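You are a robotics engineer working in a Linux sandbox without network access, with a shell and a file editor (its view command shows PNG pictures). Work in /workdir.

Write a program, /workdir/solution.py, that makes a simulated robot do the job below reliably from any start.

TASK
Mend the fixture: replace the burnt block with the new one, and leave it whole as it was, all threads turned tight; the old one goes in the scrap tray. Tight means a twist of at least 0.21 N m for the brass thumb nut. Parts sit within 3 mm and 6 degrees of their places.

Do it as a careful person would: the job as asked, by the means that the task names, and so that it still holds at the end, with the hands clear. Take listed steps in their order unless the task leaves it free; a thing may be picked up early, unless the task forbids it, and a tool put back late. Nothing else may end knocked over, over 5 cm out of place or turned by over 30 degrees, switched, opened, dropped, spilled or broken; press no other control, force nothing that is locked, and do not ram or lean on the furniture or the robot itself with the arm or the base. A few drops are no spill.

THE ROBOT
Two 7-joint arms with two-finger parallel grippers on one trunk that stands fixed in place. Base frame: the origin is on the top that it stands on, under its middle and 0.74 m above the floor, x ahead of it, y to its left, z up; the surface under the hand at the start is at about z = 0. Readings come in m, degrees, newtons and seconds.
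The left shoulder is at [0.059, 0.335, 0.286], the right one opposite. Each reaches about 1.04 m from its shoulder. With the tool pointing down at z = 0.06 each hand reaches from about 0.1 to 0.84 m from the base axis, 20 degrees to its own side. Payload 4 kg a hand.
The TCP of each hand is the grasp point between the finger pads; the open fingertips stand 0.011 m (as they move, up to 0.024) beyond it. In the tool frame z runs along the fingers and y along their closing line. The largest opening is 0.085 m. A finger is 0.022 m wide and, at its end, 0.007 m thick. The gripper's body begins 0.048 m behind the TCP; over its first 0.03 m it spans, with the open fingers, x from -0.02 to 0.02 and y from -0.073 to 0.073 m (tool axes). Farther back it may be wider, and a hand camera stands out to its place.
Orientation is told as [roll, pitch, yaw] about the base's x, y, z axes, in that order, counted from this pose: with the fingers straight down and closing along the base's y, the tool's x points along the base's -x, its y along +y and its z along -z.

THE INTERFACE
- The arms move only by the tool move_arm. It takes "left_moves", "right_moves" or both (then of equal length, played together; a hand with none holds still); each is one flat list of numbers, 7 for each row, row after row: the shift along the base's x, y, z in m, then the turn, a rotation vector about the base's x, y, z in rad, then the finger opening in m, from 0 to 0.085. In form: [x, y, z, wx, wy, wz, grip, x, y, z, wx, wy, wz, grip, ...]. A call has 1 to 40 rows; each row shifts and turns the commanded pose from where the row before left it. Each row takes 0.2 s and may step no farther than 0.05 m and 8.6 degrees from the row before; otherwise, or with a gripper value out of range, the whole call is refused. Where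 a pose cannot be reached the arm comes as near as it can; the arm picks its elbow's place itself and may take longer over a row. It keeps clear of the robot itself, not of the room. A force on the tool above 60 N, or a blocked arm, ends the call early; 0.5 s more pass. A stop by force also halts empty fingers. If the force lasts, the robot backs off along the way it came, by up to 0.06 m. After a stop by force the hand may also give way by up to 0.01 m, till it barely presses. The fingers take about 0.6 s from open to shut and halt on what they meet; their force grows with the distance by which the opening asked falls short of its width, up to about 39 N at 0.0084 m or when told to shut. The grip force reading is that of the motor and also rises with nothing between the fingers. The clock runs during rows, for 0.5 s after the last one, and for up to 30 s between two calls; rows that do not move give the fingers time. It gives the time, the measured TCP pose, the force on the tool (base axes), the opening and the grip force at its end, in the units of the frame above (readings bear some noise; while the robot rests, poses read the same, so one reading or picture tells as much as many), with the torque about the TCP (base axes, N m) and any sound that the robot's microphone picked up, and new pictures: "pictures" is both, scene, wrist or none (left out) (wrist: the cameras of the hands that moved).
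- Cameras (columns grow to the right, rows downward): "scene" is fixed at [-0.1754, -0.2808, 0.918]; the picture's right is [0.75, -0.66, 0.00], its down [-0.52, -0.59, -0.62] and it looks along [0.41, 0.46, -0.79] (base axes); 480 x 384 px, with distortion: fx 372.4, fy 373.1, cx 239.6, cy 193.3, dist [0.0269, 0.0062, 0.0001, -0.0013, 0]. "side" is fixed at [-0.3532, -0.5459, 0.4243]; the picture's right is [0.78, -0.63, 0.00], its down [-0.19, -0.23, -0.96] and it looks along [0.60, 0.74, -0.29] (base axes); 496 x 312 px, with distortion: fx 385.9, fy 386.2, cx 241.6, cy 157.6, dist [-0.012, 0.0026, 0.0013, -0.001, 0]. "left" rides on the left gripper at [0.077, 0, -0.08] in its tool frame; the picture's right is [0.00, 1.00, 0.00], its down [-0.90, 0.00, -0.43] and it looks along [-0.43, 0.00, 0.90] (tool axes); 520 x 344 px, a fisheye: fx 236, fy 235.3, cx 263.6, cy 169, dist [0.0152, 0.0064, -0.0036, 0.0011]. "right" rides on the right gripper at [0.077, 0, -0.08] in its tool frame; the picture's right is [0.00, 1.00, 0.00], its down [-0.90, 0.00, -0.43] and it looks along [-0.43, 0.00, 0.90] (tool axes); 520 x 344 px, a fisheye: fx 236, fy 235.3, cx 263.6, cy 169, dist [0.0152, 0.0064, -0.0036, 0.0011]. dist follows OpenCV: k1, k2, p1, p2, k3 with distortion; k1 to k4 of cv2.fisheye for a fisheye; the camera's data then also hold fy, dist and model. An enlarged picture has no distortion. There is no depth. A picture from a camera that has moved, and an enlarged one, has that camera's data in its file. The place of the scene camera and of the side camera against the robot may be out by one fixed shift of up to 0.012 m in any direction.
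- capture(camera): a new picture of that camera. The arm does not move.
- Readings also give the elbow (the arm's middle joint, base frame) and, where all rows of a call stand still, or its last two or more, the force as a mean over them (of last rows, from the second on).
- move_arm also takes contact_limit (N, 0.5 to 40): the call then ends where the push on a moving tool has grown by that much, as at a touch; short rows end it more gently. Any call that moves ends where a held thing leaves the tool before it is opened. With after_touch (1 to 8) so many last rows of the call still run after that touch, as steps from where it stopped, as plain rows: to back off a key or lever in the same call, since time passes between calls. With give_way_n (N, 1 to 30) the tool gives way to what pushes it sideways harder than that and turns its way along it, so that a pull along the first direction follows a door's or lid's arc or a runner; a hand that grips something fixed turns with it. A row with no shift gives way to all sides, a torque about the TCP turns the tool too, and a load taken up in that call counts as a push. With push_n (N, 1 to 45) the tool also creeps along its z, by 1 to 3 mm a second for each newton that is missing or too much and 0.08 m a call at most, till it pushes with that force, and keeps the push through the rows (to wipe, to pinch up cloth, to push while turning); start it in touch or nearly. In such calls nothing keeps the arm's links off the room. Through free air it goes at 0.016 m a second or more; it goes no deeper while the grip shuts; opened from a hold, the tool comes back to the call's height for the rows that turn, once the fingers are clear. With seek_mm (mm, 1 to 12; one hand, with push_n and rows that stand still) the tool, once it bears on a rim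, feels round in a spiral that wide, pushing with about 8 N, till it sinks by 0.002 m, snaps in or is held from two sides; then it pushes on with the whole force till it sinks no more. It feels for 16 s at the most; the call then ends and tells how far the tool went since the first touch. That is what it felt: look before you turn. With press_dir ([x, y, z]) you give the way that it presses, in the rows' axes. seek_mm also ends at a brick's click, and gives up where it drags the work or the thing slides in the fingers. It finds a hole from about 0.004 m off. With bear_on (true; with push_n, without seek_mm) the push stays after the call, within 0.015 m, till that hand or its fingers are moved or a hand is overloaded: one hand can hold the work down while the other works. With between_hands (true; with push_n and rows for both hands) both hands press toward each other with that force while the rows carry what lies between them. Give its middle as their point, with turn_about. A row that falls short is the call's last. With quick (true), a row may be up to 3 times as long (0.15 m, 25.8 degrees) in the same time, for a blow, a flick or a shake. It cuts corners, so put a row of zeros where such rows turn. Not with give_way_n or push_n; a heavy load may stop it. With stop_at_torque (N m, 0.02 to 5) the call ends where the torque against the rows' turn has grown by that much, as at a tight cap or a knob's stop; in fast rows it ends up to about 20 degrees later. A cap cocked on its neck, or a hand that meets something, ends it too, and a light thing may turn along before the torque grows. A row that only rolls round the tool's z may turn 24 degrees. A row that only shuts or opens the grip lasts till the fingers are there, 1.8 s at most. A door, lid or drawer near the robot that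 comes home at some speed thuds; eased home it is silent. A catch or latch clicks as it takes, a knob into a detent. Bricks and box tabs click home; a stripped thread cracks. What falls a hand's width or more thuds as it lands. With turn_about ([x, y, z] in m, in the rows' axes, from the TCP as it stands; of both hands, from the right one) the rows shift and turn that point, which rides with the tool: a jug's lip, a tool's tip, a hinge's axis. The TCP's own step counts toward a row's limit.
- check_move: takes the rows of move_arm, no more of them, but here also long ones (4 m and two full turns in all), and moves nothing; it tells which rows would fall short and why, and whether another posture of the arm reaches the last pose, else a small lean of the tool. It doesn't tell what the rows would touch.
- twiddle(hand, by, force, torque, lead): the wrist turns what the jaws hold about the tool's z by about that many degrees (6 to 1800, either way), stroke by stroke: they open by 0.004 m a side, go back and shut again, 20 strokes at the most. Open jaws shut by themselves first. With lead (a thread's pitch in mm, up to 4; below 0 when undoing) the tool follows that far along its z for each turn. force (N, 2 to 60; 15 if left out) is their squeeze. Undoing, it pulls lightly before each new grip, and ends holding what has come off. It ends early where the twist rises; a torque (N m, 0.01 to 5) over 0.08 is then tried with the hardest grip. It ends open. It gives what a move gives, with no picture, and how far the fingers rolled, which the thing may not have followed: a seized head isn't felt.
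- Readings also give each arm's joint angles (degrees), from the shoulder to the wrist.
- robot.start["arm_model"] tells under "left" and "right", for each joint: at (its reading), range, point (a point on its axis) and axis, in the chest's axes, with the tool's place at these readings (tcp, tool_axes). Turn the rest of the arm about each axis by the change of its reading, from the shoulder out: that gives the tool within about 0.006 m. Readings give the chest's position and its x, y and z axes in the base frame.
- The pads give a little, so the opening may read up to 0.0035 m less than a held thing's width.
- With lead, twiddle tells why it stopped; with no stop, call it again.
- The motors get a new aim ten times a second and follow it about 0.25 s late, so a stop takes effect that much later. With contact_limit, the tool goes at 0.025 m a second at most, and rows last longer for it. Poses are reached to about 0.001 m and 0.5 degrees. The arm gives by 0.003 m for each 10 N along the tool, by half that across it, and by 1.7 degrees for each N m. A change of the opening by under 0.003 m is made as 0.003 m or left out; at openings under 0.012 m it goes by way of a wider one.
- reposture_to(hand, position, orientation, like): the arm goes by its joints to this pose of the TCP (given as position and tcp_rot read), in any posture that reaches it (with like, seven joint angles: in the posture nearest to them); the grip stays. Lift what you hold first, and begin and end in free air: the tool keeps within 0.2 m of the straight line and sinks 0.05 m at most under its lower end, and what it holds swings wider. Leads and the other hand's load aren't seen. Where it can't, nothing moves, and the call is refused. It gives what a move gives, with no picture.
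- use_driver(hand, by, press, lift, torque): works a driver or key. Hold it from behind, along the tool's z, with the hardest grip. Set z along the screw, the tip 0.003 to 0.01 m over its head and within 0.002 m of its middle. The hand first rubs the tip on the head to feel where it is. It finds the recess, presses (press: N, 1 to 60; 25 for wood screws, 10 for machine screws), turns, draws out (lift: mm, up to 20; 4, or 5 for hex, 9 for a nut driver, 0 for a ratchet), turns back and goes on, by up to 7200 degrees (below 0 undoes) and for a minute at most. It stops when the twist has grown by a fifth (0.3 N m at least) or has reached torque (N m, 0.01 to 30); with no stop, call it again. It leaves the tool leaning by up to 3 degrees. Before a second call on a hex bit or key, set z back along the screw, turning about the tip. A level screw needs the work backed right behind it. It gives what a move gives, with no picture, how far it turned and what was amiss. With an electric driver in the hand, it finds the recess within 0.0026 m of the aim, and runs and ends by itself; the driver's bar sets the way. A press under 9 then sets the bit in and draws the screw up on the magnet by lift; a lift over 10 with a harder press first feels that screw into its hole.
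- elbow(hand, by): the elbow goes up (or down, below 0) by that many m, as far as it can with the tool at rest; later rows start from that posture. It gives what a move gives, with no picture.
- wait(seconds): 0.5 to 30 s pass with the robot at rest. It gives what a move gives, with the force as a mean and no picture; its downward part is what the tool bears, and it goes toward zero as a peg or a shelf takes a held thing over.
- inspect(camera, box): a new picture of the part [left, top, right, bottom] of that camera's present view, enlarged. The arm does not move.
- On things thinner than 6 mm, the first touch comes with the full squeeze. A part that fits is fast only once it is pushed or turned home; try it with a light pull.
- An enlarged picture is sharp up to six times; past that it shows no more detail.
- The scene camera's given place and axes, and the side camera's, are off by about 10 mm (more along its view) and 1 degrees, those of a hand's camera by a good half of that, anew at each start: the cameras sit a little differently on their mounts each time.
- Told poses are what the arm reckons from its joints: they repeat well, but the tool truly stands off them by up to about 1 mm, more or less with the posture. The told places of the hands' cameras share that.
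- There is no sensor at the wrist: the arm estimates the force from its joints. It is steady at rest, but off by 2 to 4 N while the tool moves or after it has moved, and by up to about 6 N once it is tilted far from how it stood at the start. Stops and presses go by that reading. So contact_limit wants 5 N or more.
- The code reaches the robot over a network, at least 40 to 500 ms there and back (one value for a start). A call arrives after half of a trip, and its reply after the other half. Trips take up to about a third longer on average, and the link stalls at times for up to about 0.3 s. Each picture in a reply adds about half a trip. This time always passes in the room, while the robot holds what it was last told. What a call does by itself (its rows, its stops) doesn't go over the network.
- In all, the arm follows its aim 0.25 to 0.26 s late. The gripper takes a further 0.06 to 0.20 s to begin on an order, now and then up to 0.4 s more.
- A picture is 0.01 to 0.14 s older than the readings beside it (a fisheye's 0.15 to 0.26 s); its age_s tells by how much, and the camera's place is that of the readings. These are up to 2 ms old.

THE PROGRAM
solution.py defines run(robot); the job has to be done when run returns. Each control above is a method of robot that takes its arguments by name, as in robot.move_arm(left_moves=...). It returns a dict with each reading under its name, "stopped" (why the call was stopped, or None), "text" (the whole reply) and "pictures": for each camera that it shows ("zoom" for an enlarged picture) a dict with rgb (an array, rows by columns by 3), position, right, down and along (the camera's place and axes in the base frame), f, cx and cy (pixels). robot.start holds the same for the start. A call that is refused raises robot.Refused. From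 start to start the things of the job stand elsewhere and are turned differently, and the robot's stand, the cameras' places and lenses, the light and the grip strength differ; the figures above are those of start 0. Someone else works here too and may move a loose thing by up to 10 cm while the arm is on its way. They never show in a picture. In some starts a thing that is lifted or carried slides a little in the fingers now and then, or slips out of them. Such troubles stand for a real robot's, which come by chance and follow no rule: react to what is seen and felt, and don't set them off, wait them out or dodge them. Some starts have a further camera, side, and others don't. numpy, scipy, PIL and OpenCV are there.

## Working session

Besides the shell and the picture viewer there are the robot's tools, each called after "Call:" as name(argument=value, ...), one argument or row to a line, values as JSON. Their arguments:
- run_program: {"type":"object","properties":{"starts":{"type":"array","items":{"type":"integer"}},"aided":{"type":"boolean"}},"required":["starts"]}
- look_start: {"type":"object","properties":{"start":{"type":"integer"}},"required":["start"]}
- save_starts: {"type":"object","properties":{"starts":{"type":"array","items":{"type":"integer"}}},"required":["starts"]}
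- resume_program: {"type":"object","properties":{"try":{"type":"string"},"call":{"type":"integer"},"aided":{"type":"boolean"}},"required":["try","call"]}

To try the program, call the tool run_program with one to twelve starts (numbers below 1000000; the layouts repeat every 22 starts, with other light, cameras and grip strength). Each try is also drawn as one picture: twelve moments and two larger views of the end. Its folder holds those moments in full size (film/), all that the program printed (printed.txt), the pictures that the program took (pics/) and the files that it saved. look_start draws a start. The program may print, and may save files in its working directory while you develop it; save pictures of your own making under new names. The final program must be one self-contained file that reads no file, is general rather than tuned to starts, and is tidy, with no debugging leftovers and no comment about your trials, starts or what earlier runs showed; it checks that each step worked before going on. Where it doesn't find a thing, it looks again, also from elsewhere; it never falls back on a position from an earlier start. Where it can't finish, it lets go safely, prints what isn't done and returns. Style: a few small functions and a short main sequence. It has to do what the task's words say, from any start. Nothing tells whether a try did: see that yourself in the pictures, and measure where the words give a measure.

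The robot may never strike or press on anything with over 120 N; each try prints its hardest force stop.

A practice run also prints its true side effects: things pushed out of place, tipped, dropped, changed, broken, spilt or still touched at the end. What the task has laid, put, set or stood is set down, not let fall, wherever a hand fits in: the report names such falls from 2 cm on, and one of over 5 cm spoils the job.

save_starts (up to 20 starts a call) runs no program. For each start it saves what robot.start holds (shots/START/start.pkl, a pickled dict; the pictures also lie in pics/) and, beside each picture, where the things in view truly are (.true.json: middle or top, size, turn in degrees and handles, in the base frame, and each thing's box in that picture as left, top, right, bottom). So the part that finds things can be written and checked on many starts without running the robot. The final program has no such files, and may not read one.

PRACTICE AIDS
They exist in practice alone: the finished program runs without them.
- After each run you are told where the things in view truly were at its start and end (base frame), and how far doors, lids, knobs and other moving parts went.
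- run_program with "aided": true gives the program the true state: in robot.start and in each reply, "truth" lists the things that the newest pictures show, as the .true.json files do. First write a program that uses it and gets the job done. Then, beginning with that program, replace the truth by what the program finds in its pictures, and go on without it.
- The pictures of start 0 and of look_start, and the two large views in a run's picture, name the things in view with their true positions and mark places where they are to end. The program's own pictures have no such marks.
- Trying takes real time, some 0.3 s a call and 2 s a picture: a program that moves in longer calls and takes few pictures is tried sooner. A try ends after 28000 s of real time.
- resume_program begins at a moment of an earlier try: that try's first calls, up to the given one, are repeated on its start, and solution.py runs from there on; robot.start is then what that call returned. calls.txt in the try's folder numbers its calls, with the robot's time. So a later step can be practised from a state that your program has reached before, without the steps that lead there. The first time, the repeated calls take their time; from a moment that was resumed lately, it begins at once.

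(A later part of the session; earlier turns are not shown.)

```bash
cd /workdir; mkdir -p dev; cat > dev/lay.py <<'E'
import json,glob,pickle,sys
for s in range(22):
    T={}
    for c in ['scene','side','left','right']:
        try: d=json.load(open(f'shots/{s}/pics/000_{c}.true.json'))
        except: continue
        for t in d['things']:
            T[(t['name'],str(t.get('centre',t.get('top'))))]=t
    st=pickle.load(open(f'shots/{s}/start.pkl','rb'))
    print('---',s,st['left_position'],st['right_position'],st['left_tcp_rot'],st['right_tcp_rot'],list(st['pictures']), st['pictures']['scene']['position'], st['chest position'])
    for k,t in T.items():
        if 'drawer' in k[0]: continue
        print('   ',k[0],t.get('centre',t.get('top')),t.get('size'),t.get('yaw'),t.get('foot_top_z'))
E
python3 dev/lay.py
python3 - <<'E'
from PIL import Image
for c,(w,h) in dict(scene=(480,384),side=(496,312),left=(520,344),right=(520,344)).items():
  for k in range(2):
    M=Image.new('RGB',(w*4,h*3))
    for i in range(12):
        s=k*12+i
        try: im=Image.open(f'/workdir/shots/{s}/pics/000_{c}.png')
        except: continue
        M.paste(im,((i%4)*w,(i//4)*h))
    M.save(f'/workdir/dev/m_{c}{k}.png')
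E
```

```text
--- 0 [0.3569, 0.5151, 0.3789] [0.3731, 0.048, 0.3016] [-0.1, 0.0, -0.1] [0.0, 0.0, 0.0] ['scene', 'right', 'left', 'side'] [-0.1754 -0.2808  0.918 ] [-0.0001, 0.0, 0.2859]
    fixture base [0.221, 0.25, 0.071] [0.22, 0.12, 0.141] -114.0 [0.0, 0.141]
    new block [0.059, -0.102, 0.015] [0.072, 0.04, 0.03] -37.0 [0.0, 0.03]
    blue nest plate [0.22, 0.25, 0.083] [0.18, 0.052, 0.012] -114.0 [0.077, 0.089]
    black spacer [0.251, 0.319, 0.1] [0.02, 0.02, 0.03] -114.0 [0.085, 0.115]
    black spacer [0.19, 0.181, 0.1] [0.02, 0.02, 0.03] -114.0 [0.085, 0.115]
    press bar [0.22, 0.25, 0.112] [0.18, 0.036, 0.026] -114.0 [0.099, 0.125]
    brass thumb nut [0.251, 0.319, 0.133] [0.028, 0.028, 0.016] -114.0 [0.125, 0.141]
    brass thumb nut [0.19, 0.181, 0.133] [0.028, 0.028, 0.016] -114.0 [0.125, 0.141]
    burnt block [0.22, 0.25, 0.067] [0.072, 0.04, 0.03] -114.0 [0.052, 0.082]
    scrap tray [0.235, -0.16, 0.004] [0.152, 0.112] -90.0 None
--- 1 [0.4576, 0.047, 0.3987] [0.4327, -0.454, 0.3704] [0.0, 0.0, 0.0] [0.0, 0.0, -0.2] ['scene', 'right', 'left', 'side'] [-0.6531  0.4544  0.6954] [0.0001, -0.0, 0.2859]
    fixture base [0.212, -0.045, 0.071] [0.22, 0.12, 0.141] -87.0 [0.0, 0.141]
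    new block [0.022, -0.139, 0.015] [0.072, 0.04, 0.03] 172.0 [0.0, 0.03]
    blue nest plate [0.212, -0.045, 0.083] [0.18, 0.052, 0.012] -87.0 [0.077, 0.089]
    black spacer [0.208, 0.03, 0.1] [0.02, 0.02, 0.03] -87.0 [0.085, 0.115]
    black spacer [0.217, -0.12, 0.1] [0.02, 0.02, 0.03] -87.0 [0.085, 0.115]
    press bar [0.212, -0.045, 0.112] [0.18, 0.036, 0.026] -87.0 [0.099, 0.125]
    brass thumb nut [0.208, 0.03, 0.133] [0.028, 0.028, 0.016] -87.0 [0.125, 0.141]
    brass thumb nut [0.217, -0.12, 0.133] [0.028, 0.028, 0.016] -87.0 [0.125, 0.141]
    burnt block [0.212, -0.045, 0.067] [0.072, 0.04, 0.03] -87.0 [0.052, 0.082]
    scrap tray [0.235, -0.31, 0.004] [0.152, 0.112] -90.0 None
--- 2 [0.0619, 0.6759, 0.3398] [0.3759, 0.0171, 0.301] [-0.1, 0.0, 0.0] [0.0, 0.0, 0.0] ['scene', 'right', 'left', 'side'] [-0.7592  1.3781  1.0956] [-0.0, -0.0002, 0.2858]
    fixture base [0.151, 0.572, 0.071] [0.22, 0.12, 0.141] -79.0 [0.0, 0.141]
    new block [0.293, 0.425, 0.015] [0.072, 0.04, 0.03] 60.0 [0.0, 0.03]
    blue nest plate [0.151, 0.572, 0.083] [0.18, 0.052, 0.012] -79.0 [0.077, 0.089]
    black spacer [0.137, 0.645, 0.1] [0.02, 0.02, 0.03] -79.0 [0.085, 0.115]
    black spacer [0.166, 0.498, 0.1] [0.02, 0.02, 0.03] -79.0 [0.085, 0.115]
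    press bar [0.151, 0.572, 0.112] [0.18, 0.036, 0.026] -79.0 [0.099, 0.125]
    brass thumb nut [0.137, 0.645, 0.133] [0.028, 0.028, 0.016] -79.0 [0.125, 0.141]
    brass thumb nut [0.166, 0.498, 0.133] [0.028, 0.028, 0.016] -79.0 [0.125, 0.141]
    burnt block [0.151, 0.572, 0.067] [0.072, 0.04, 0.03] -79.0 [0.052, 0.082]
    scrap tray [0.095, 0.174, 0.004] [0.152, 0.112] 96.0 None
--- 3 [0.0619, 0.6756, 0.3854] [0.3736, 0.0445, 0.3014] [0.0, 0.0, 0.1] [0.0, 0.0, 0.0] ['scene', 'right', 'left', 'side'] [-0.3391  1.0104  0.424 ] [-0.0001, 0.0, 0.2857]
    fixture base [0.186, 0.592, 0.071] [0.22, 0.12, 0.141] -98.0 [0.0, 0.141]
    new block [0.068, 0.136, 0.015] [0.072, 0.04, 0.03] -179.0 [0.0, 0.03]
    blue nest plate [0.186, 0.592, 0.083] [0.18, 0.052, 0.012] -98.0 [0.077, 0.089]
    black spacer [0.197, 0.667, 0.1] [0.02, 0.02, 0.03] -98.0 [0.085, 0.115]
    black spacer [0.175, 0.518, 0.1] [0.02, 0.02, 0.03] -98.0 [0.085, 0.115]
    press bar [0.186, 0.592, 0.112] [0.18, 0.036, 0.026] -98.0 [0.099, 0.125]
    brass thumb nut [0.197, 0.667, 0.133] [0.028, 0.028, 0.016] -98.0 [0.125, 0.141]
    brass thumb nut [0.175, 0.518, 0.133] [0.028, 0.028, 0.016] -98.0 [0.125, 0.141]
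    burnt block [0.186, 0.592, 0.067] [0.072, 0.04, 0.03] -98.0 [0.052, 0.082]
    scrap tray [0.235, 0.19, 0.004] [0.152, 0.112] -90.0 None
--- 4 [0.0629, 0.6769, 0.3529] [0.3708, 0.0622, 0.3796] [0.0, 0.0, 0.0] [0.1, 0.0, 0.0] ['scene', 'right', 'left', 'side'] [-0.3556  1.4062  1.3254] [-0.0001, 0.0001, 0.2858]
    fixture base [0.201, 0.577, 0.071] [0.22, 0.12, 0.141] -125.0 [0.0, 0.141]
    new block [0.038, 0.203, 0.015] [0.072, 0.04, 0.03] 77.0 [0.0, 0.03]
    blue nest plate [0.201, 0.577, 0.083] [0.18, 0.052, 0.012] -125.0 [0.077, 0.089]
    black spacer [0.244, 0.638, 0.1] [0.02, 0.02, 0.03] -125.0 [0.085, 0.115]
    black spacer [0.158, 0.516, 0.1] [0.02, 0.02, 0.03] -125.0 [0.085, 0.115]
    press bar [0.201, 0.577, 0.112] [0.18, 0.036, 0.026] -125.0 [0.099, 0.125]
    brass thumb nut [0.244, 0.638, 0.133] [0.028, 0.028, 0.016] -125.0 [0.125, 0.141]
    brass thumb nut [0.158, 0.516, 0.133] [0.028, 0.028, 0.016] -125.0 [0.125, 0.141]
    burnt block [0.201, 0.577, 0.067] [0.072, 0.04, 0.03] -125.0 [0.052, 0.082]
    scrap tray [0.224, 0.304, 0.004] [0.152, 0.112] -86.0 None
--- 5 [0.3451, 0.1497, 0.4312] [0.4047, -0.2175, 0.4041] [0.0, 0.0, 0.0] [0.1, 0.0, 0.0] ['scene', 'right', 'left', 'side'] [ 0.3924 -0.7431  0.4821] [-0.0, 0.0002, 0.2859]
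    fixture base [0.243, 0.041, 0.071] [0.22, 0.12, 0.141] -105.0 [0.0, 0.141]
    new block [0.022, -0.127, 0.015] [0.072, 0.04, 0.03] 79.0 [0.0, 0.03]
    blue nest plate [0.243, 0.041, 0.083] [0.18, 0.052, 0.012] -105.0 [0.077, 0.089]
    black spacer [0.262, 0.113, 0.1] [0.02, 0.02, 0.03] -105.0 [0.085, 0.115]
    black spacer [0.223, -0.031, 0.1] [0.02, 0.02, 0.03] -105.0 [0.085, 0.115]
    press bar [0.243, 0.041, 0.112] [0.18, 0.036, 0.026] -105.0 [0.099, 0.125]
    brass thumb nut [0.262, 0.113, 0.133] [0.028, 0.028, 0.016] -105.0 [0.125, 0.141]
    brass thumb nut [0.223, -0.031, 0.133] [0.028, 0.028, 0.016] -105.0 [0.125, 0.141]
    burnt block [0.243, 0.041, 0.067] [0.072, 0.04, 0.03] -105.0 [0.052, 0.082]
    scrap tray [0.235, -0.21, 0.004] [0.152, 0.112] -90.0 None
--- 6 [0.3314, 0.1781, 0.4254] [0.3487, -0.1408, 0.3695] [0.0, 0.0, 0.0] [0.0, 0.0, 0.0] ['scene', 'right', 'left', 'side'] [-0.898   0.7038  1.0964] [-0.0002, -0.0001, 0.2859]
    fixture base [0.187, 0.057, 0.071] [0.22, 0.12, 0.141] -93.0 [0.0, 0.141]
    new block [-0.038, -0.107, 0.015] [0.072, 0.04, 0.03] 103.0 [0.0, 0.03]
    blue nest plate [0.187, 0.057, 0.083] [0.18, 0.052, 0.012] -93.0 [0.077, 0.089]
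    black spacer [0.191, 0.131, 0.1] [0.02, 0.02, 0.03] -93.0 [0.085, 0.115]
    black spacer [0.183, -0.018, 0.1] [0.02, 0.02, 0.03] -93.0 [0.085, 0.115]
    press bar [0.187, 0.057, 0.112] [0.18, 0.036, 0.026] -93.0 [0.099, 0.125]
    brass thumb nut [0.191, 0.131, 0.133] [0.028, 0.028, 0.016] -93.0 [0.125, 0.141]
    brass thumb nut [0.183, -0.018, 0.133] [0.028, 0.028, 0.016] -93.0 [0.125, 0.141]
    burnt block [0.187, 0.057, 0.067] [0.072, 0.04, 0.03] -93.0 [0.052, 0.082]
    scrap tray [0.146, -0.187, 0.004] [0.152, 0.112] -94.0 None
--- 7 [0.3615, 0.1041, 0.4286] [0.412, -0.2043, 0.3287] [0.0, 0.0, 0.0] [0.0, -0.1, 0.0] ['scene', 'right', 'left', 'side'] [-0.15   -0.5278  0.8379] [-0.0003, 0.0001, 0.2859]
    fixture base [0.255, 0.046, 0.071] [0.22, 0.12, 0.141] -89.0 [0.0, 0.141]
    new block [-0.006, -0.158, 0.015] [0.072, 0.04, 0.03] 99.0 [0.0, 0.03]
    blue nest plate [0.255, 0.046, 0.083] [0.18, 0.052, 0.012] -89.0 [0.077, 0.089]
    black spacer [0.254, 0.121, 0.1] [0.02, 0.02, 0.03] -89.0 [0.085, 0.115]
    black spacer [0.257, -0.029, 0.1] [0.02, 0.02, 0.03] -89.0 [0.085, 0.115]
    press bar [0.255, 0.046, 0.112] [0.18, 0.036, 0.026] -89.0 [0.099, 0.125]
    brass thumb nut [0.254, 0.121, 0.133] [0.028, 0.028, 0.016] -89.0 [0.125, 0.141]
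    brass thumb nut [0.257, -0.029, 0.133] [0.028, 0.028, 0.016] -89.0 [0.125, 0.141]
    burnt block [0.255, 0.046, 0.067] [0.072, 0.04, 0.03] -89.0 [0.052, 0.082]
    scrap tray [0.235, -0.31, 0.004] [0.152, 0.112] -90.0 None
--- 8 [0.3736, 0.0411, 0.3308] [0.3509, -0.2983, 0.3798] [-0.1, 0.0, 0.0] [0.0, -0.1, -0.1] ['scene', 'right', 'left', 'side'] [-0.2837  0.7705  0.8672] [-0.0001, 0.0002, 0.2858]
    fixture base [0.234, -0.033, 0.071] [0.22, 0.12, 0.141] -95.0 [0.0, 0.141]
    new block [-0.005, -0.223, 0.015] [0.072, 0.04, 0.03] -71.0 [0.0, 0.03]
    blue nest plate [0.234, -0.033, 0.083] [0.18, 0.052, 0.012] -95.0 [0.077, 0.089]
    black spacer [0.241, 0.042, 0.1] [0.02, 0.02, 0.03] -95.0 [0.085, 0.115]
    black spacer [0.227, -0.108, 0.1] [0.02, 0.02, 0.03] -95.0 [0.085, 0.115]
    press bar [0.234, -0.033, 0.112] [0.18, 0.036, 0.026] -95.0 [0.099, 0.125]
    brass thumb nut [0.241, 0.042, 0.133] [0.028, 0.028, 0.016] -95.0 [0.125, 0.141]
    brass thumb nut [0.227, -0.108, 0.133] [0.028, 0.028, 0.016] -95.0 [0.125, 0.141]
    burnt block [0.234, -0.033, 0.067] [0.072, 0.04, 0.03] -95.0 [0.052, 0.082]
    scrap tray [0.235, -0.31, 0.004] [0.152, 0.112] -90.0 None
--- 9 [0.4522, 0.3675, 0.4041] [0.374, -0.0429, 0.3289] [0.0, 0.1, -0.1] [0.0, 0.0, 0.0] ['scene', 'right', 'left', 'side'] [-0.1124 -0.4469  0.9494] [-0.0001, -0.0, 0.2858]
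    fixture base [0.151, 0.117, 0.071] [0.22, 0.12, 0.141] -81.0 [0.0, 0.141]
    new block [0.108, -0.189, 0.015] [0.072, 0.04, 0.03] -65.0 [0.0, 0.03]
    blue nest plate [0.151, 0.117, 0.083] [0.18, 0.052, 0.012] -81.0 [0.077, 0.089]
    black spacer [0.139, 0.192, 0.1] [0.02, 0.02, 0.03] -81.0 [0.085, 0.115]
    black spacer [0.162, 0.043, 0.1] [0.02, 0.02, 0.03] -81.0 [0.085, 0.115]
    press bar [0.151, 0.117, 0.112] [0.18, 0.036, 0.026] -81.0 [0.099, 0.125]
    brass thumb nut [0.139, 0.192, 0.133] [0.028, 0.028, 0.016] -81.0 [0.125, 0.141]
    brass thumb nut [0.162, 0.043, 0.133] [0.028, 0.028, 0.016] -81.0 [0.125, 0.141]
    burnt block [0.151, 0.117, 0.067] [0.072, 0.04, 0.03] -81.0 [0.052, 0.082]
    scrap tray [0.235, -0.26, 0.004] [0.152, 0.112] -90.0 None
--- 10 [0.3667, 0.0833, 0.3736] [0.3569, -0.2904, 0.4104] [0.0, 0.0, 0.0] [0.0, 0.0, 0.0] ['scene', 'right', 'left', 'side'] [0.7587 0.7573 0.937 ] [-0.0, 0.0001, 0.2857]
    fixture base [0.202, -0.086, 0.071] [0.22, 0.12, 0.141] 107.0 [0.0, 0.141]
    new block [-0.012, -0.132, 0.015] [0.072, 0.04, 0.03] 168.0 [0.0, 0.03]
    blue nest plate [0.202, -0.086, 0.083] [0.18, 0.052, 0.012] 107.0 [0.077, 0.089]
    black spacer [0.225, -0.158, 0.1] [0.02, 0.02, 0.03] 107.0 [0.085, 0.115]
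    black spacer [0.18, -0.014, 0.1] [0.02, 0.02, 0.03] 107.0 [0.085, 0.115]
    press bar [0.202, -0.086, 0.112] [0.18, 0.036, 0.026] 107.0 [0.099, 0.125]
    brass thumb nut [0.225, -0.158, 0.133] [0.028, 0.028, 0.016] 107.0 [0.125, 0.141]
    brass thumb nut [0.18, -0.014, 0.133] [0.028, 0.028, 0.016] 107.0 [0.125, 0.141]
    burnt block [0.202, -0.086, 0.067] [0.072, 0.04, 0.03] 107.0 [0.052, 0.082]
    scrap tray [0.015, 0.16, 0.004] [0.152, 0.112] 90.0 None
--- 11 [0.5422, -0.0375, 0.301] [0.3594, -0.4881, 0.3887] [0.0, 0.0, 0.1] [0.0, 0.0, 0.0] ['scene', 'right', 'left', 'side'] [0.7019 0.3658 0.7886] [-0.0001, -0.0001, 0.2858]
    fixture base [0.192, -0.123, 0.071] [0.22, 0.12, 0.141] 59.0 [0.0, 0.141]
    new block [0.159, 0.103, 0.015] [0.072, 0.04, 0.03] 140.0 [0.0, 0.03]
    blue nest plate [0.192, -0.123, 0.083] [0.18, 0.052, 0.012] 59.0 [0.077, 0.089]
    black spacer [0.153, -0.187, 0.1] [0.02, 0.02, 0.03] 59.0 [0.085, 0.115]
    black spacer [0.231, -0.059, 0.1] [0.02, 0.02, 0.03] 59.0 [0.085, 0.115]
    press bar [0.192, -0.123, 0.112] [0.18, 0.036, 0.026] 59.0 [0.099, 0.125]
    brass thumb nut [0.153, -0.187, 0.133] [0.028, 0.028, 0.016] 59.0 [0.125, 0.141]
    brass thumb nut [0.231, -0.059, 0.133] [0.028, 0.028, 0.016] 59.0 [0.125, 0.141]
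    burnt block [0.192, -0.123, 0.067] [0.072, 0.04, 0.03] 59.0 [0.052, 0.082]
    scrap tray [0.015, 0.16, 0.004] [0.152, 0.112] 90.0 None
--- 12 [0.3992, 0.3692, 0.3708] [0.376, 0.0091, 0.3009] [0.0, -0.1, 0.0] [0.0, 0.0, 0.0] ['scene', 'right', 'left', 'side'] [-0.4419 -0.5517  1.0273] [0.0001, -0.0, 0.2857]
    fixture base [0.196, 0.114, 0.071] [0.22, 0.12, 0.141] -101.0 [0.0, 0.141]
    new block [0.011, -0.134, 0.015] [0.072, 0.04, 0.03] 63.0 [0.0, 0.03]
    blue nest plate [0.196, 0.114, 0.083] [0.18, 0.052, 0.012] -101.0 [0.077, 0.089]
    black spacer [0.21, 0.188, 0.1] [0.02, 0.02, 0.03] -101.0 [0.085, 0.115]
    black spacer [0.182, 0.04, 0.1] [0.02, 0.02, 0.03] -101.0 [0.085, 0.115]
    press bar [0.196, 0.114, 0.112] [0.18, 0.036, 0.026] -101.0 [0.099, 0.125]
    brass thumb nut [0.21, 0.188, 0.133] [0.028, 0.028, 0.016] -101.0 [0.125, 0.141]
    brass thumb nut [0.182, 0.04, 0.133] [0.028, 0.028, 0.016] -101.0 [0.125, 0.141]
    burnt block [0.196, 0.114, 0.067] [0.072, 0.04, 0.03] -101.0 [0.052, 0.082]
    scrap tray [0.185, -0.16, 0.004] [0.152, 0.112] -90.0 None
--- 13 [0.3831, 0.2542, 0.3736] [0.3761, -0.0088, 0.3741] [-0.1, 0.0, 0.0] [0.0, 0.0, 0.0] ['scene', 'right', 'left', 'side'] [-0.1225  0.3509  0.87  ] [-0.0003, -0.0, 0.2857]
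    fixture base [0.219, 0.119, 0.071] [0.22, 0.12, 0.141] -80.0 [0.0, 0.141]
    new block [0.104, -0.185, 0.015] [0.072, 0.04, 0.03] -103.0 [0.0, 0.03]
    blue nest plate [0.219, 0.119, 0.083] [0.18, 0.052, 0.012] -80.0 [0.077, 0.089]
    black spacer [0.232, 0.045, 0.1] [0.02, 0.02, 0.03] -80.0 [0.085, 0.115]
    press bar [0.219, 0.119, 0.112] [0.18, 0.036, 0.026] -80.0 [0.099, 0.125]
    brass thumb nut [0.205, 0.192, 0.133] [0.028, 0.028, 0.016] -80.0 [0.125, 0.141]
    brass thumb nut [0.232, 0.045, 0.133] [0.028, 0.028, 0.016] -80.0 [0.125, 0.141]
    burnt block [0.219, 0.119, 0.067] [0.072, 0.04, 0.03] -80.0 [0.052, 0.082]
    scrap tray [0.235, -0.21, 0.004] [0.152, 0.112] -90.0 None
--- 14 [0.4305, 0.1596, 0.3428] [0.4095, -0.2089, 0.3863] [0.0, 0.0, -0.1] [0.1, -0.1, 0.0] ['scene', 'right', 'left', 'side'] [-0.3181 -0.7523  0.9983] [0.0, -0.0, 0.2858]
    fixture base [0.252, 0.059, 0.071] [0.22, 0.12, 0.141] -77.0 [0.0, 0.141]
    new block [0.059, -0.139, 0.015] [0.072, 0.04, 0.03] 133.0 [0.0, 0.03]
    blue nest plate [0.252, 0.059, 0.083] [0.18, 0.052, 0.012] -77.0 [0.077, 0.089]
    black spacer [0.234, 0.132, 0.1] [0.02, 0.02, 0.03] -77.0 [0.085, 0.115]
    black spacer [0.269, -0.014, 0.1] [0.02, 0.02, 0.03] -77.0 [0.085, 0.115]
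    press bar [0.252, 0.059, 0.112] [0.18, 0.036, 0.026] -77.0 [0.099, 0.125]
    brass thumb nut [0.234, 0.132, 0.133] [0.028, 0.028, 0.016] -77.0 [0.125, 0.141]
    brass thumb nut [0.269, -0.014, 0.133] [0.028, 0.028, 0.016] -77.0 [0.125, 0.141]
    burnt block [0.252, 0.059, 0.067] [0.072, 0.04, 0.03] -77.0 [0.052, 0.082]
    scrap tray [0.235, -0.31, 0.004] [0.152, 0.112] -90.0 None
--- 15 [0.3776, 0.5005, 0.3413] [0.3736, 0.0449, 0.3009] [0.0, 0.0, -0.1] [0.0, 0.0, 0.0] ['scene', 'right', 'left', 'side'] [-0.194  -0.4189  0.8384] [0.0001, -0.0, 0.2858]
    fixture base [0.175, 0.144, 0.071] [0.22, 0.12, 0.141] -49.0 [0.0, 0.141]
    new block [0.066, -0.198, 0.015] [0.072, 0.04, 0.03] -117.0 [0.0, 0.03]
    blue nest plate [0.175, 0.144, 0.083] [0.18, 0.052, 0.012] -49.0 [0.077, 0.089]
    black spacer [0.125, 0.2, 0.1] [0.02, 0.02, 0.03] -49.0 [0.085, 0.115]
    black spacer [0.224, 0.087, 0.1] [0.02, 0.02, 0.03] -49.0 [0.085, 0.115]
    press bar [0.175, 0.144, 0.112] [0.18, 0.036, 0.026] -49.0 [0.099, 0.125]
    brass thumb nut [0.125, 0.2, 0.133] [0.028, 0.028, 0.016] -49.0 [0.125, 0.141]
    brass thumb nut [0.224, 0.087, 0.133] [0.028, 0.028, 0.016] -49.0 [0.125, 0.141]
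    burnt block [0.175, 0.144, 0.067] [0.072, 0.04, 0.03] -49.0 [0.052, 0.082]
    scrap tray [0.22, -0.121, 0.004] [0.152, 0.112] 69.0 None
    leaflet [0.452, 0.077, 0.133] [0.42, 0.193, 0.265] -94.0 [0.0, 0.265]
--- 16 [0.214, 0.3094, 0.3469] [0.3758, 0.0133, 0.3008] [0.0, -0.1, -0.1] [0.0, 0.0, 0.0] ['scene', 'right', 'left', 'side'] [-0.2412 -0.4181  0.7411] [-0.0, 0.0, 0.2858]
    fixture base [0.156, 0.146, 0.071] [0.22, 0.12, 0.141] -96.0 [0.0, 0.141]
    new block [0.01, -0.199, 0.015] [0.072, 0.04, 0.03] -84.0 [0.0, 0.03]
    blue nest plate [0.156, 0.146, 0.083] [0.18, 0.052, 0.012] -96.0 [0.077, 0.089]
    black spacer [0.165, 0.22, 0.1] [0.02, 0.02, 0.03] -96.0 [0.085, 0.115]
    black spacer [0.148, 0.071, 0.1] [0.02, 0.02, 0.03] -96.0 [0.085, 0.115]
    press bar [0.156, 0.146, 0.112] [0.18, 0.036, 0.026] -96.0 [0.099, 0.125]
    brass thumb nut [0.165, 0.22, 0.133] [0.028, 0.028, 0.016] -96.0 [0.125, 0.141]
    brass thumb nut [0.148, 0.071, 0.133] [0.028, 0.028, 0.016] -96.0 [0.125, 0.141]
    burnt block [0.156, 0.146, 0.067] [0.072, 0.04, 0.03] -96.0 [0.052, 0.082]
    scrap tray [0.277, -0.117, 0.004] [0.152, 0.112] -94.0 None
    leaflet [0.497, 0.03, 0.133] [0.42, 0.193, 0.265] -93.0 [0.0, 0.265]
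--- 17 [0.4003, 0.3682, 0.3303] [0.3757, -0.0306, 0.3939] [0.1, -0.1, -0.1] [0.1, -0.1, -0.1] ['scene', 'right', 'left', 'side'] [-0.4167 -0.3364  0.6625] [-0.0001, -0.0002, 0.2856]
    fixture base [0.216, 0.128, 0.071] [0.22, 0.12, 0.141] -109.0 [0.0, 0.141]
    new block [0.077, -0.214, 0.015] [0.072, 0.04, 0.03] -135.0 [0.0, 0.03]
    blue nest plate [0.216, 0.128, 0.083] [0.18, 0.052, 0.012] -109.0 [0.077, 0.089]
    black spacer [0.24, 0.199, 0.1] [0.02, 0.02, 0.03] -109.0 [0.085, 0.115]
    black spacer [0.192, 0.057, 0.1] [0.02, 0.02, 0.03] -109.0 [0.085, 0.115]
    press bar [0.216, 0.128, 0.112] [0.18, 0.036, 0.026] -109.0 [0.099, 0.125]
    brass thumb nut [0.24, 0.199, 0.133] [0.028, 0.028, 0.016] -109.0 [0.125, 0.141]
    brass thumb nut [0.192, 0.057, 0.133] [0.028, 0.028, 0.016] -109.0 [0.125, 0.141]
    burnt block [0.216, 0.128, 0.067] [0.072, 0.04, 0.03] -109.0 [0.052, 0.082]
    scrap tray [0.235, -0.21, 0.004] [0.152, 0.112] -90.0 None
--- 18 [0.0621, 0.6772, 0.329] [0.3744, 0.0361, 0.3475] [0.0, 0.0, 0.0] [0.0, 0.0, 0.0] ['scene', 'right', 'left', 'side'] [-0.3491  1.5569  1.223 ] [0.0001, 0.0, 0.2859]
    fixture base [0.151, 0.589, 0.071] [0.22, 0.12, 0.141] -141.0 [0.0, 0.141]
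    new block [0.012, 0.212, 0.015] [0.072, 0.04, 0.03] -127.0 [0.0, 0.03]
    blue nest plate [0.151, 0.589, 0.083] [0.18, 0.052, 0.012] -141.0 [0.077, 0.089]
    black spacer [0.209, 0.636, 0.1] [0.02, 0.02, 0.03] -141.0 [0.085, 0.115]
    black spacer [0.093, 0.541, 0.1] [0.02, 0.02, 0.03] -141.0 [0.085, 0.115]
    press bar [0.151, 0.589, 0.112] [0.18, 0.036, 0.026] -141.0 [0.099, 0.125]
    brass thumb nut [0.209, 0.636, 0.133] [0.028, 0.028, 0.016] -141.0 [0.125, 0.141]
    brass thumb nut [0.093, 0.541, 0.133] [0.028, 0.028, 0.016] -141.0 [0.125, 0.141]
    burnt block [0.151, 0.589, 0.067] [0.072, 0.04, 0.03] -141.0 [0.052, 0.082]
    scrap tray [0.185, 0.14, 0.004] [0.152, 0.112] -90.0 None
--- 19 [0.3438, 0.152, 0.407] [0.4025, -0.2228, 0.3632] [0.0, 0.1, 0.0] [0.0, 0.0, 0.0] ['scene', 'right', 'left', 'side'] [-0.5038  0.6618  0.9772] [-0.0001, 0.0001, 0.2859]
    fixture base [0.167, 0.029, 0.071] [0.22, 0.12, 0.141] -119.0 [0.0, 0.141]
    new block [0.08, -0.208, 0.015] [0.072, 0.04, 0.03] -110.0 [0.0, 0.03]
    blue nest plate [0.167, 0.029, 0.083] [0.18, 0.052, 0.012] -119.0 [0.077, 0.089]
    black spacer [0.204, 0.095, 0.1] [0.02, 0.02, 0.03] -119.0 [0.085, 0.115]
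    black spacer [0.131, -0.037, 0.1] [0.02, 0.02, 0.03] -119.0 [0.085, 0.115]
    press bar [0.167, 0.029, 0.112] [0.18, 0.036, 0.026] -119.0 [0.099, 0.125]
    brass thumb nut [0.204, 0.095, 0.133] [0.028, 0.028, 0.016] -119.0 [0.125, 0.141]
    brass thumb nut [0.131, -0.037, 0.133] [0.028, 0.028, 0.016] -119.0 [0.125, 0.141]
    burnt block [0.167, 0.029, 0.067] [0.072, 0.04, 0.03] -119.0 [0.052, 0.082]
    scrap tray [0.235, -0.21, 0.004] [0.152, 0.112] -90.0 None
--- 20 [0.3186, 0.2006, 0.4061] [0.4307, -0.1605, 0.3597] [0.0, 0.1, -0.2] [0.0, -0.2, -0.1] ['scene', 'right', 'left', 'side'] [-0.5451  0.5712  0.8567] [-0.0001, -0.0001, 0.2857]
    fixture base [0.161, 0.076, 0.071] [0.22, 0.12, 0.141] -108.0 [0.0, 0.141]
    new block [0.082, -0.143, 0.015] [0.072, 0.04, 0.03] -40.0 [0.0, 0.03]
    blue nest plate [0.161, 0.076, 0.083] [0.18, 0.052, 0.012] -108.0 [0.077, 0.089]
    black spacer [0.184, 0.148, 0.1] [0.02, 0.02, 0.03] -108.0 [0.085, 0.115]
    black spacer [0.137, 0.005, 0.1] [0.02, 0.02, 0.03] -108.0 [0.085, 0.115]
    press bar [0.161, 0.076, 0.112] [0.18, 0.036, 0.026] -108.0 [0.099, 0.125]
    brass thumb nut [0.184, 0.148, 0.133] [0.028, 0.028, 0.016] -108.0 [0.125, 0.141]
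    brass thumb nut [0.137, 0.005, 0.133] [0.028, 0.028, 0.016] -108.0 [0.125, 0.141]
    burnt block [0.161, 0.076, 0.067] [0.072, 0.04, 0.03] -108.0 [0.052, 0.082]
    scrap tray [0.235, -0.26, 0.004] [0.152, 0.112] -90.0 None
--- 21 [0.3745, 0.2653, 0.3339] [0.3739, -0.0399, 0.3267] [-0.1, 0.1, -0.2] [0.0, 0.0, 0.0] ['scene', 'right', 'left', 'side'] [-0.1712 -0.4142  0.8003] [-0.0, -0.0001, 0.286]
    fixture base [0.273, 0.135, 0.071] [0.22, 0.12, 0.141] -87.0 [0.0, 0.141]
    new block [0.029, -0.159, 0.015] [0.072, 0.04, 0.03] -26.0 [0.0, 0.03]
    blue nest plate [0.273, 0.135, 0.083] [0.18, 0.052, 0.012] -87.0 [0.077, 0.089]
    black spacer [0.269, 0.209, 0.1] [0.02, 0.02, 0.03] -87.0 [0.085, 0.115]
    black spacer [0.276, 0.06, 0.1] [0.02, 0.02, 0.03] -87.0 [0.085, 0.115]
    press bar [0.273, 0.135, 0.112] [0.18, 0.036, 0.026] -87.0 [0.099, 0.125]
    brass thumb nut [0.269, 0.209, 0.133] [0.028, 0.028, 0.016] -87.0 [0.125, 0.141]
    brass thumb nut [0.276, 0.06, 0.133] [0.028, 0.028, 0.016] -87.0 [0.125, 0.141]
    burnt block [0.273, 0.135, 0.067] [0.072, 0.04, 0.03] -87.0 [0.052, 0.082]
    scrap tray [0.235, -0.21, 0.004] [0.152, 0.112] -90.0 None
```

View /workdir/dev/m_scene0.png

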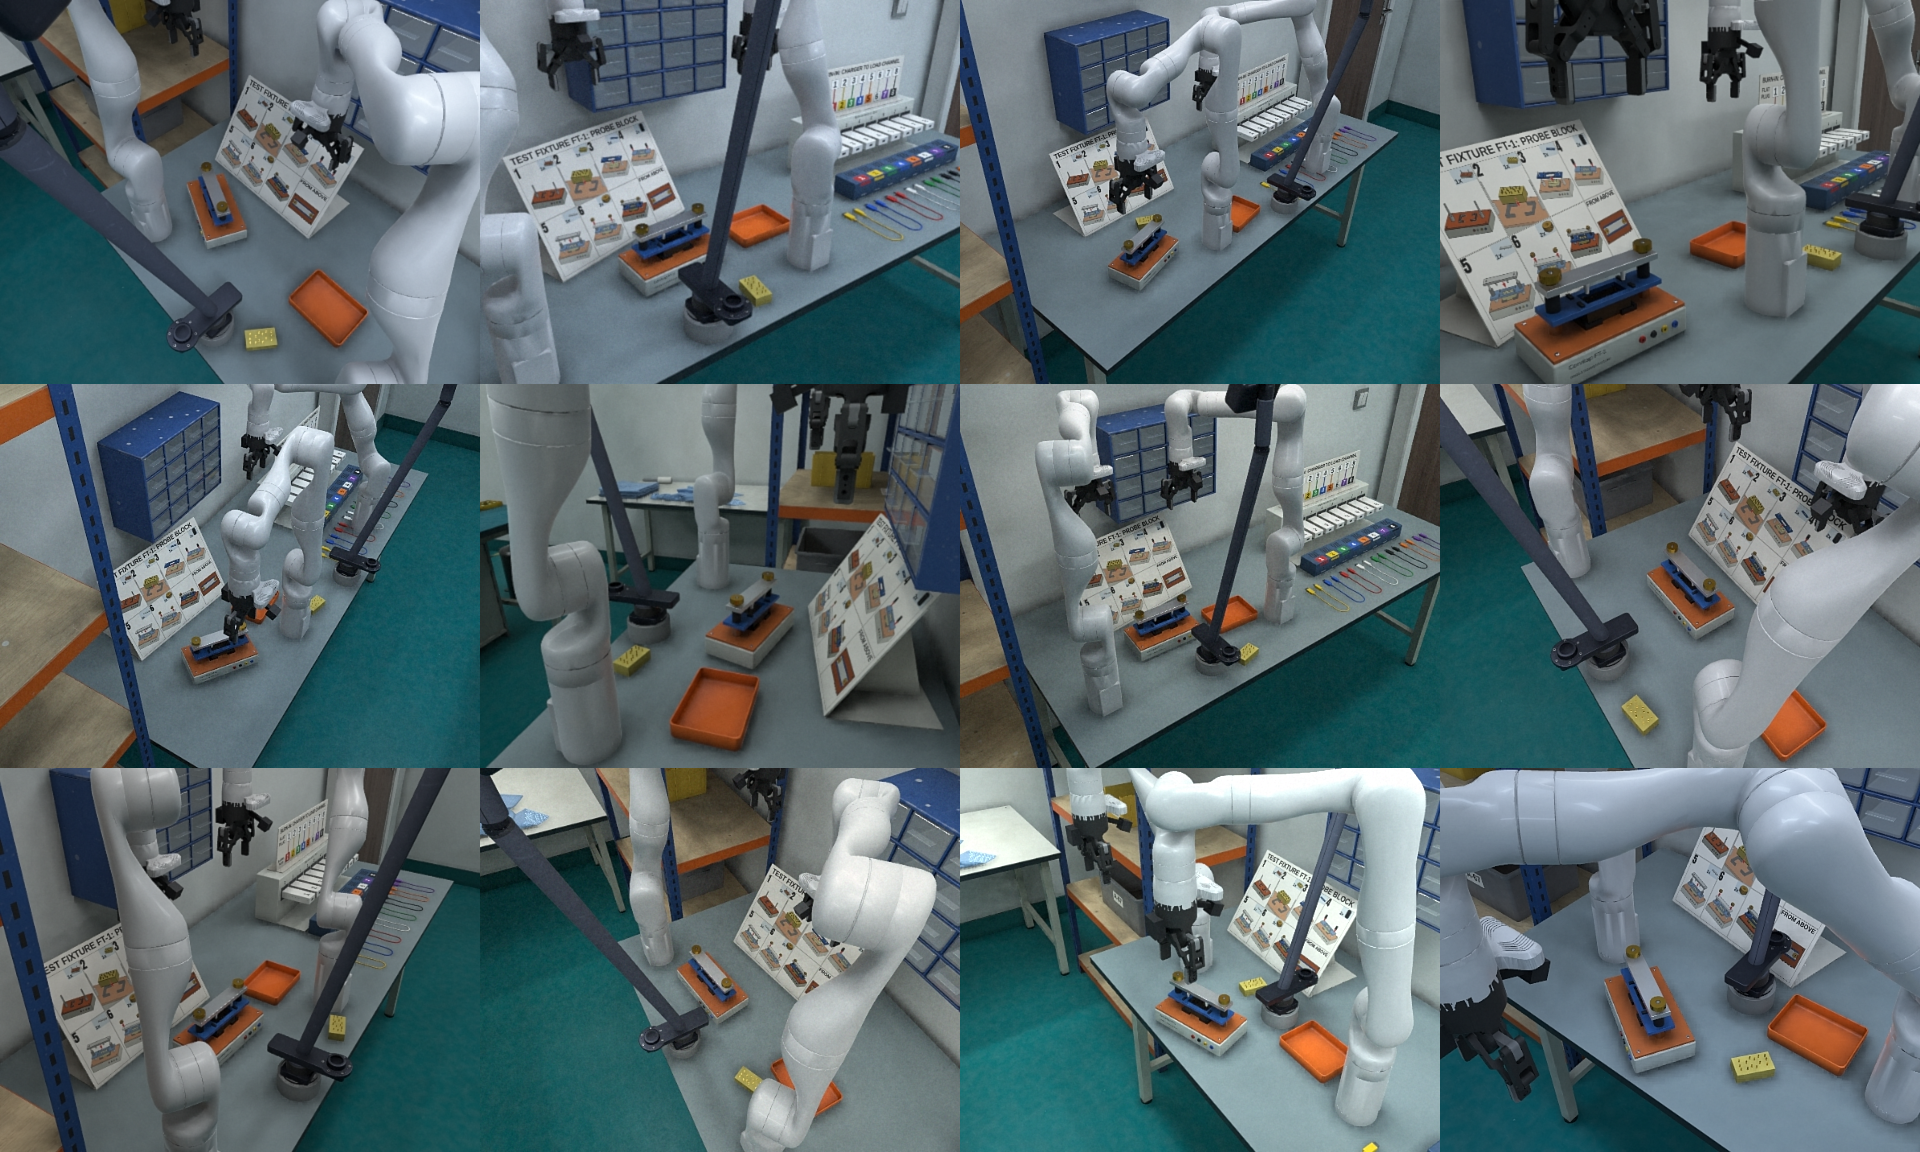

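View /workdir/dev/m_scene1.png

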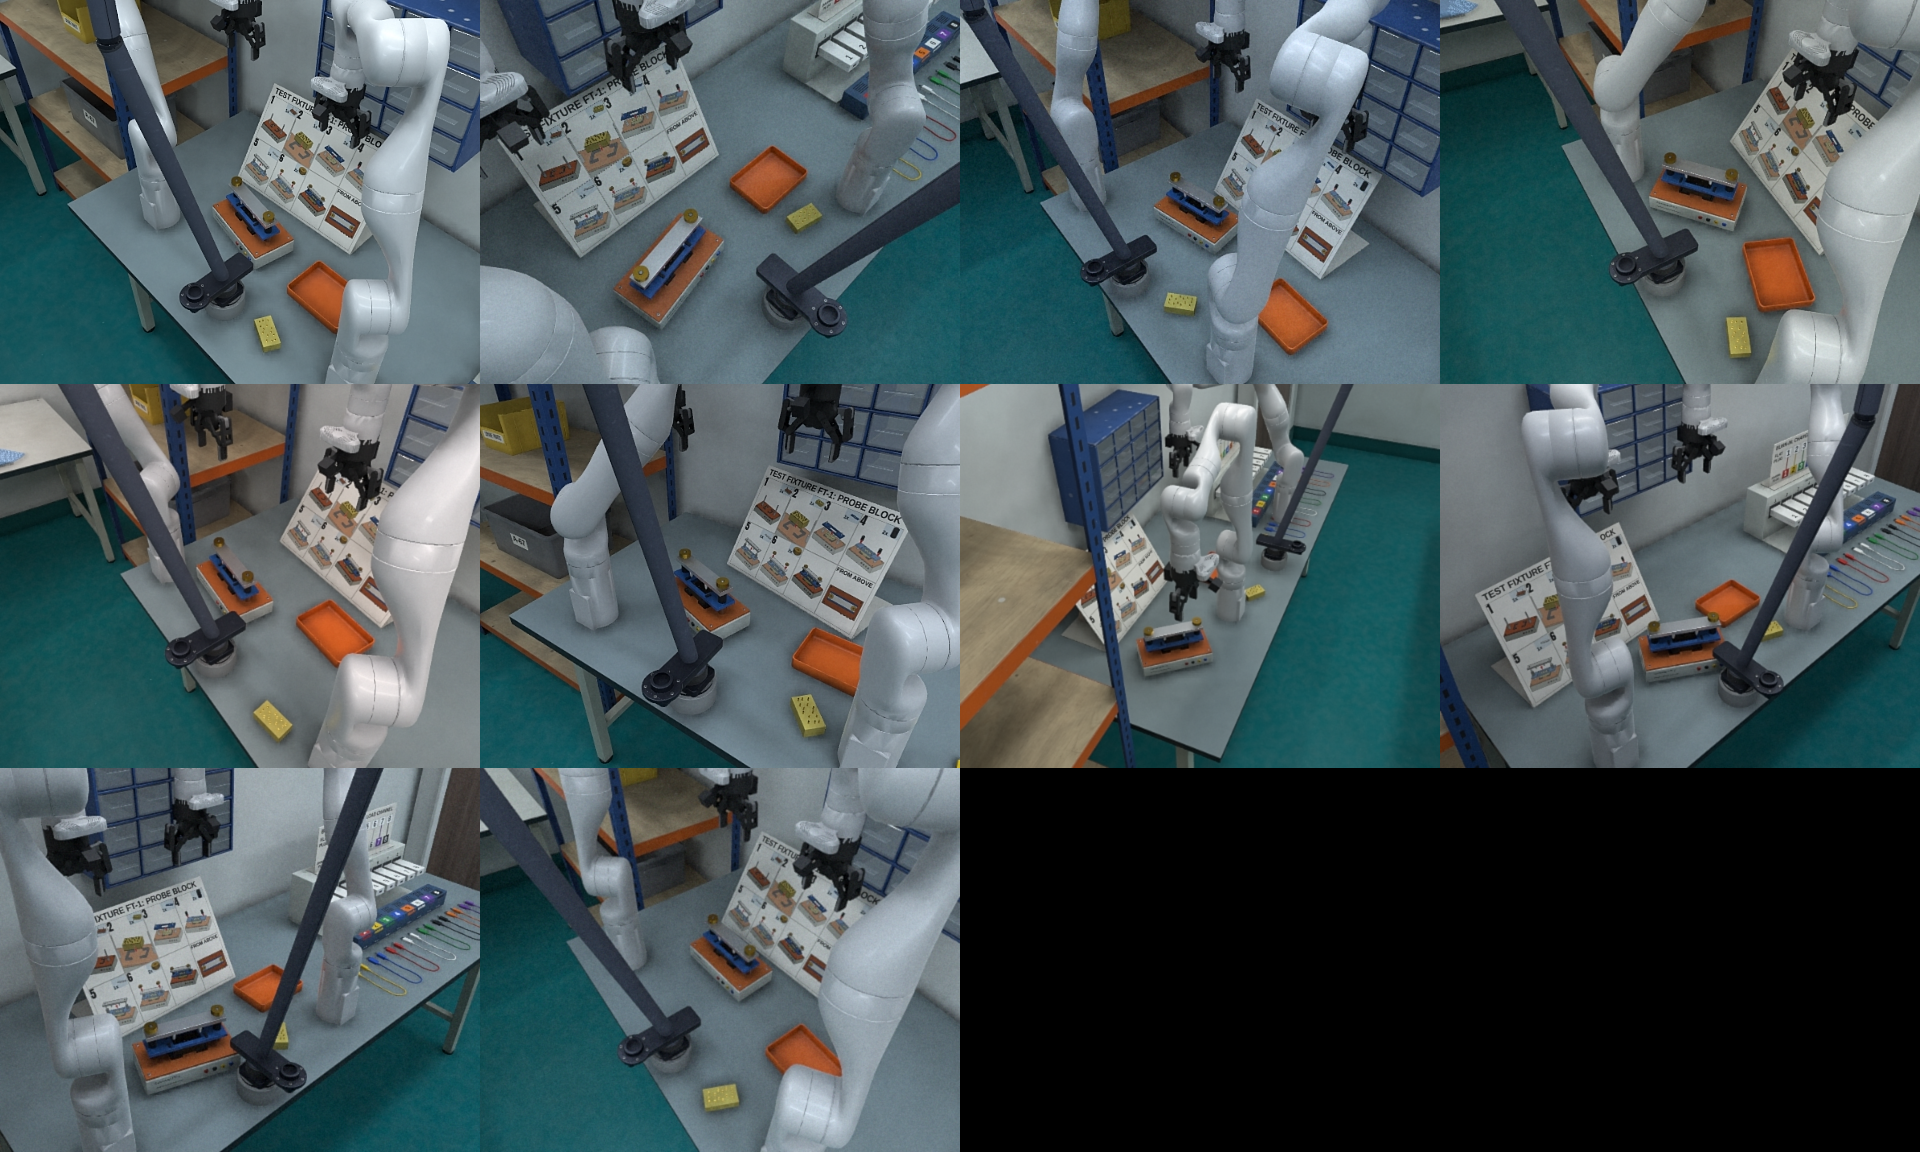

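```bash
cd /workdir; cat > solution.py <<'E'
import numpy as np
from scipy.spatial.transform import Rotation as Rot
R0=np.diag([-1.,1,-1])
def run(robot):
    st=dict(robot.start)
    def go(h,p,yaw,pitch=0,g=0.085):
        nonlocal st
        p0=np.array(st[h+'_position']); r0=Rot.from_euler('xyz',st[h+'_tcp_rot'],degrees=True)
        r1=Rot.from_euler('xyz',[0,pitch,yaw],degrees=True)
        w=(r1*r0.inv()).as_rotvec(); d=np.array(p)-p0
        n=int(max(np.linalg.norm(d)/0.04,np.degrees(np.linalg.norm(w))/8))+1
        st=robot.move_arm(**{h+'_moves':[*(d/n),*(w/n),g]*n})
        print(st['text'])
    for t in robot.start.get('truth',[]): print(t)
    r=robot.inspect(camera='side',box=[215,90,375,220])
    print(r.keys(), r['text'], {k:(v if k!='rgb' else v.shape) for k,v in r['pictures']['zoom'].items()})
    go('left',[0.30,0.35,0.38],0)
    go('left',[0.221,0.25,0.25],-24)
    r=robot.inspect(camera='left',box=[130,60,390,232])
    print(r.keys(), r['text'], {k:(v if k!='rgb' else v.shape) for k,v in r['pictures']['zoom'].items()})
    go('right',[0.28,0.04,0.27],0,-25)
    r=robot.capture(camera='right')
    r=robot.inspect(camera='right',box=[130,20,390,200])
E
```

```text
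(no output)
```

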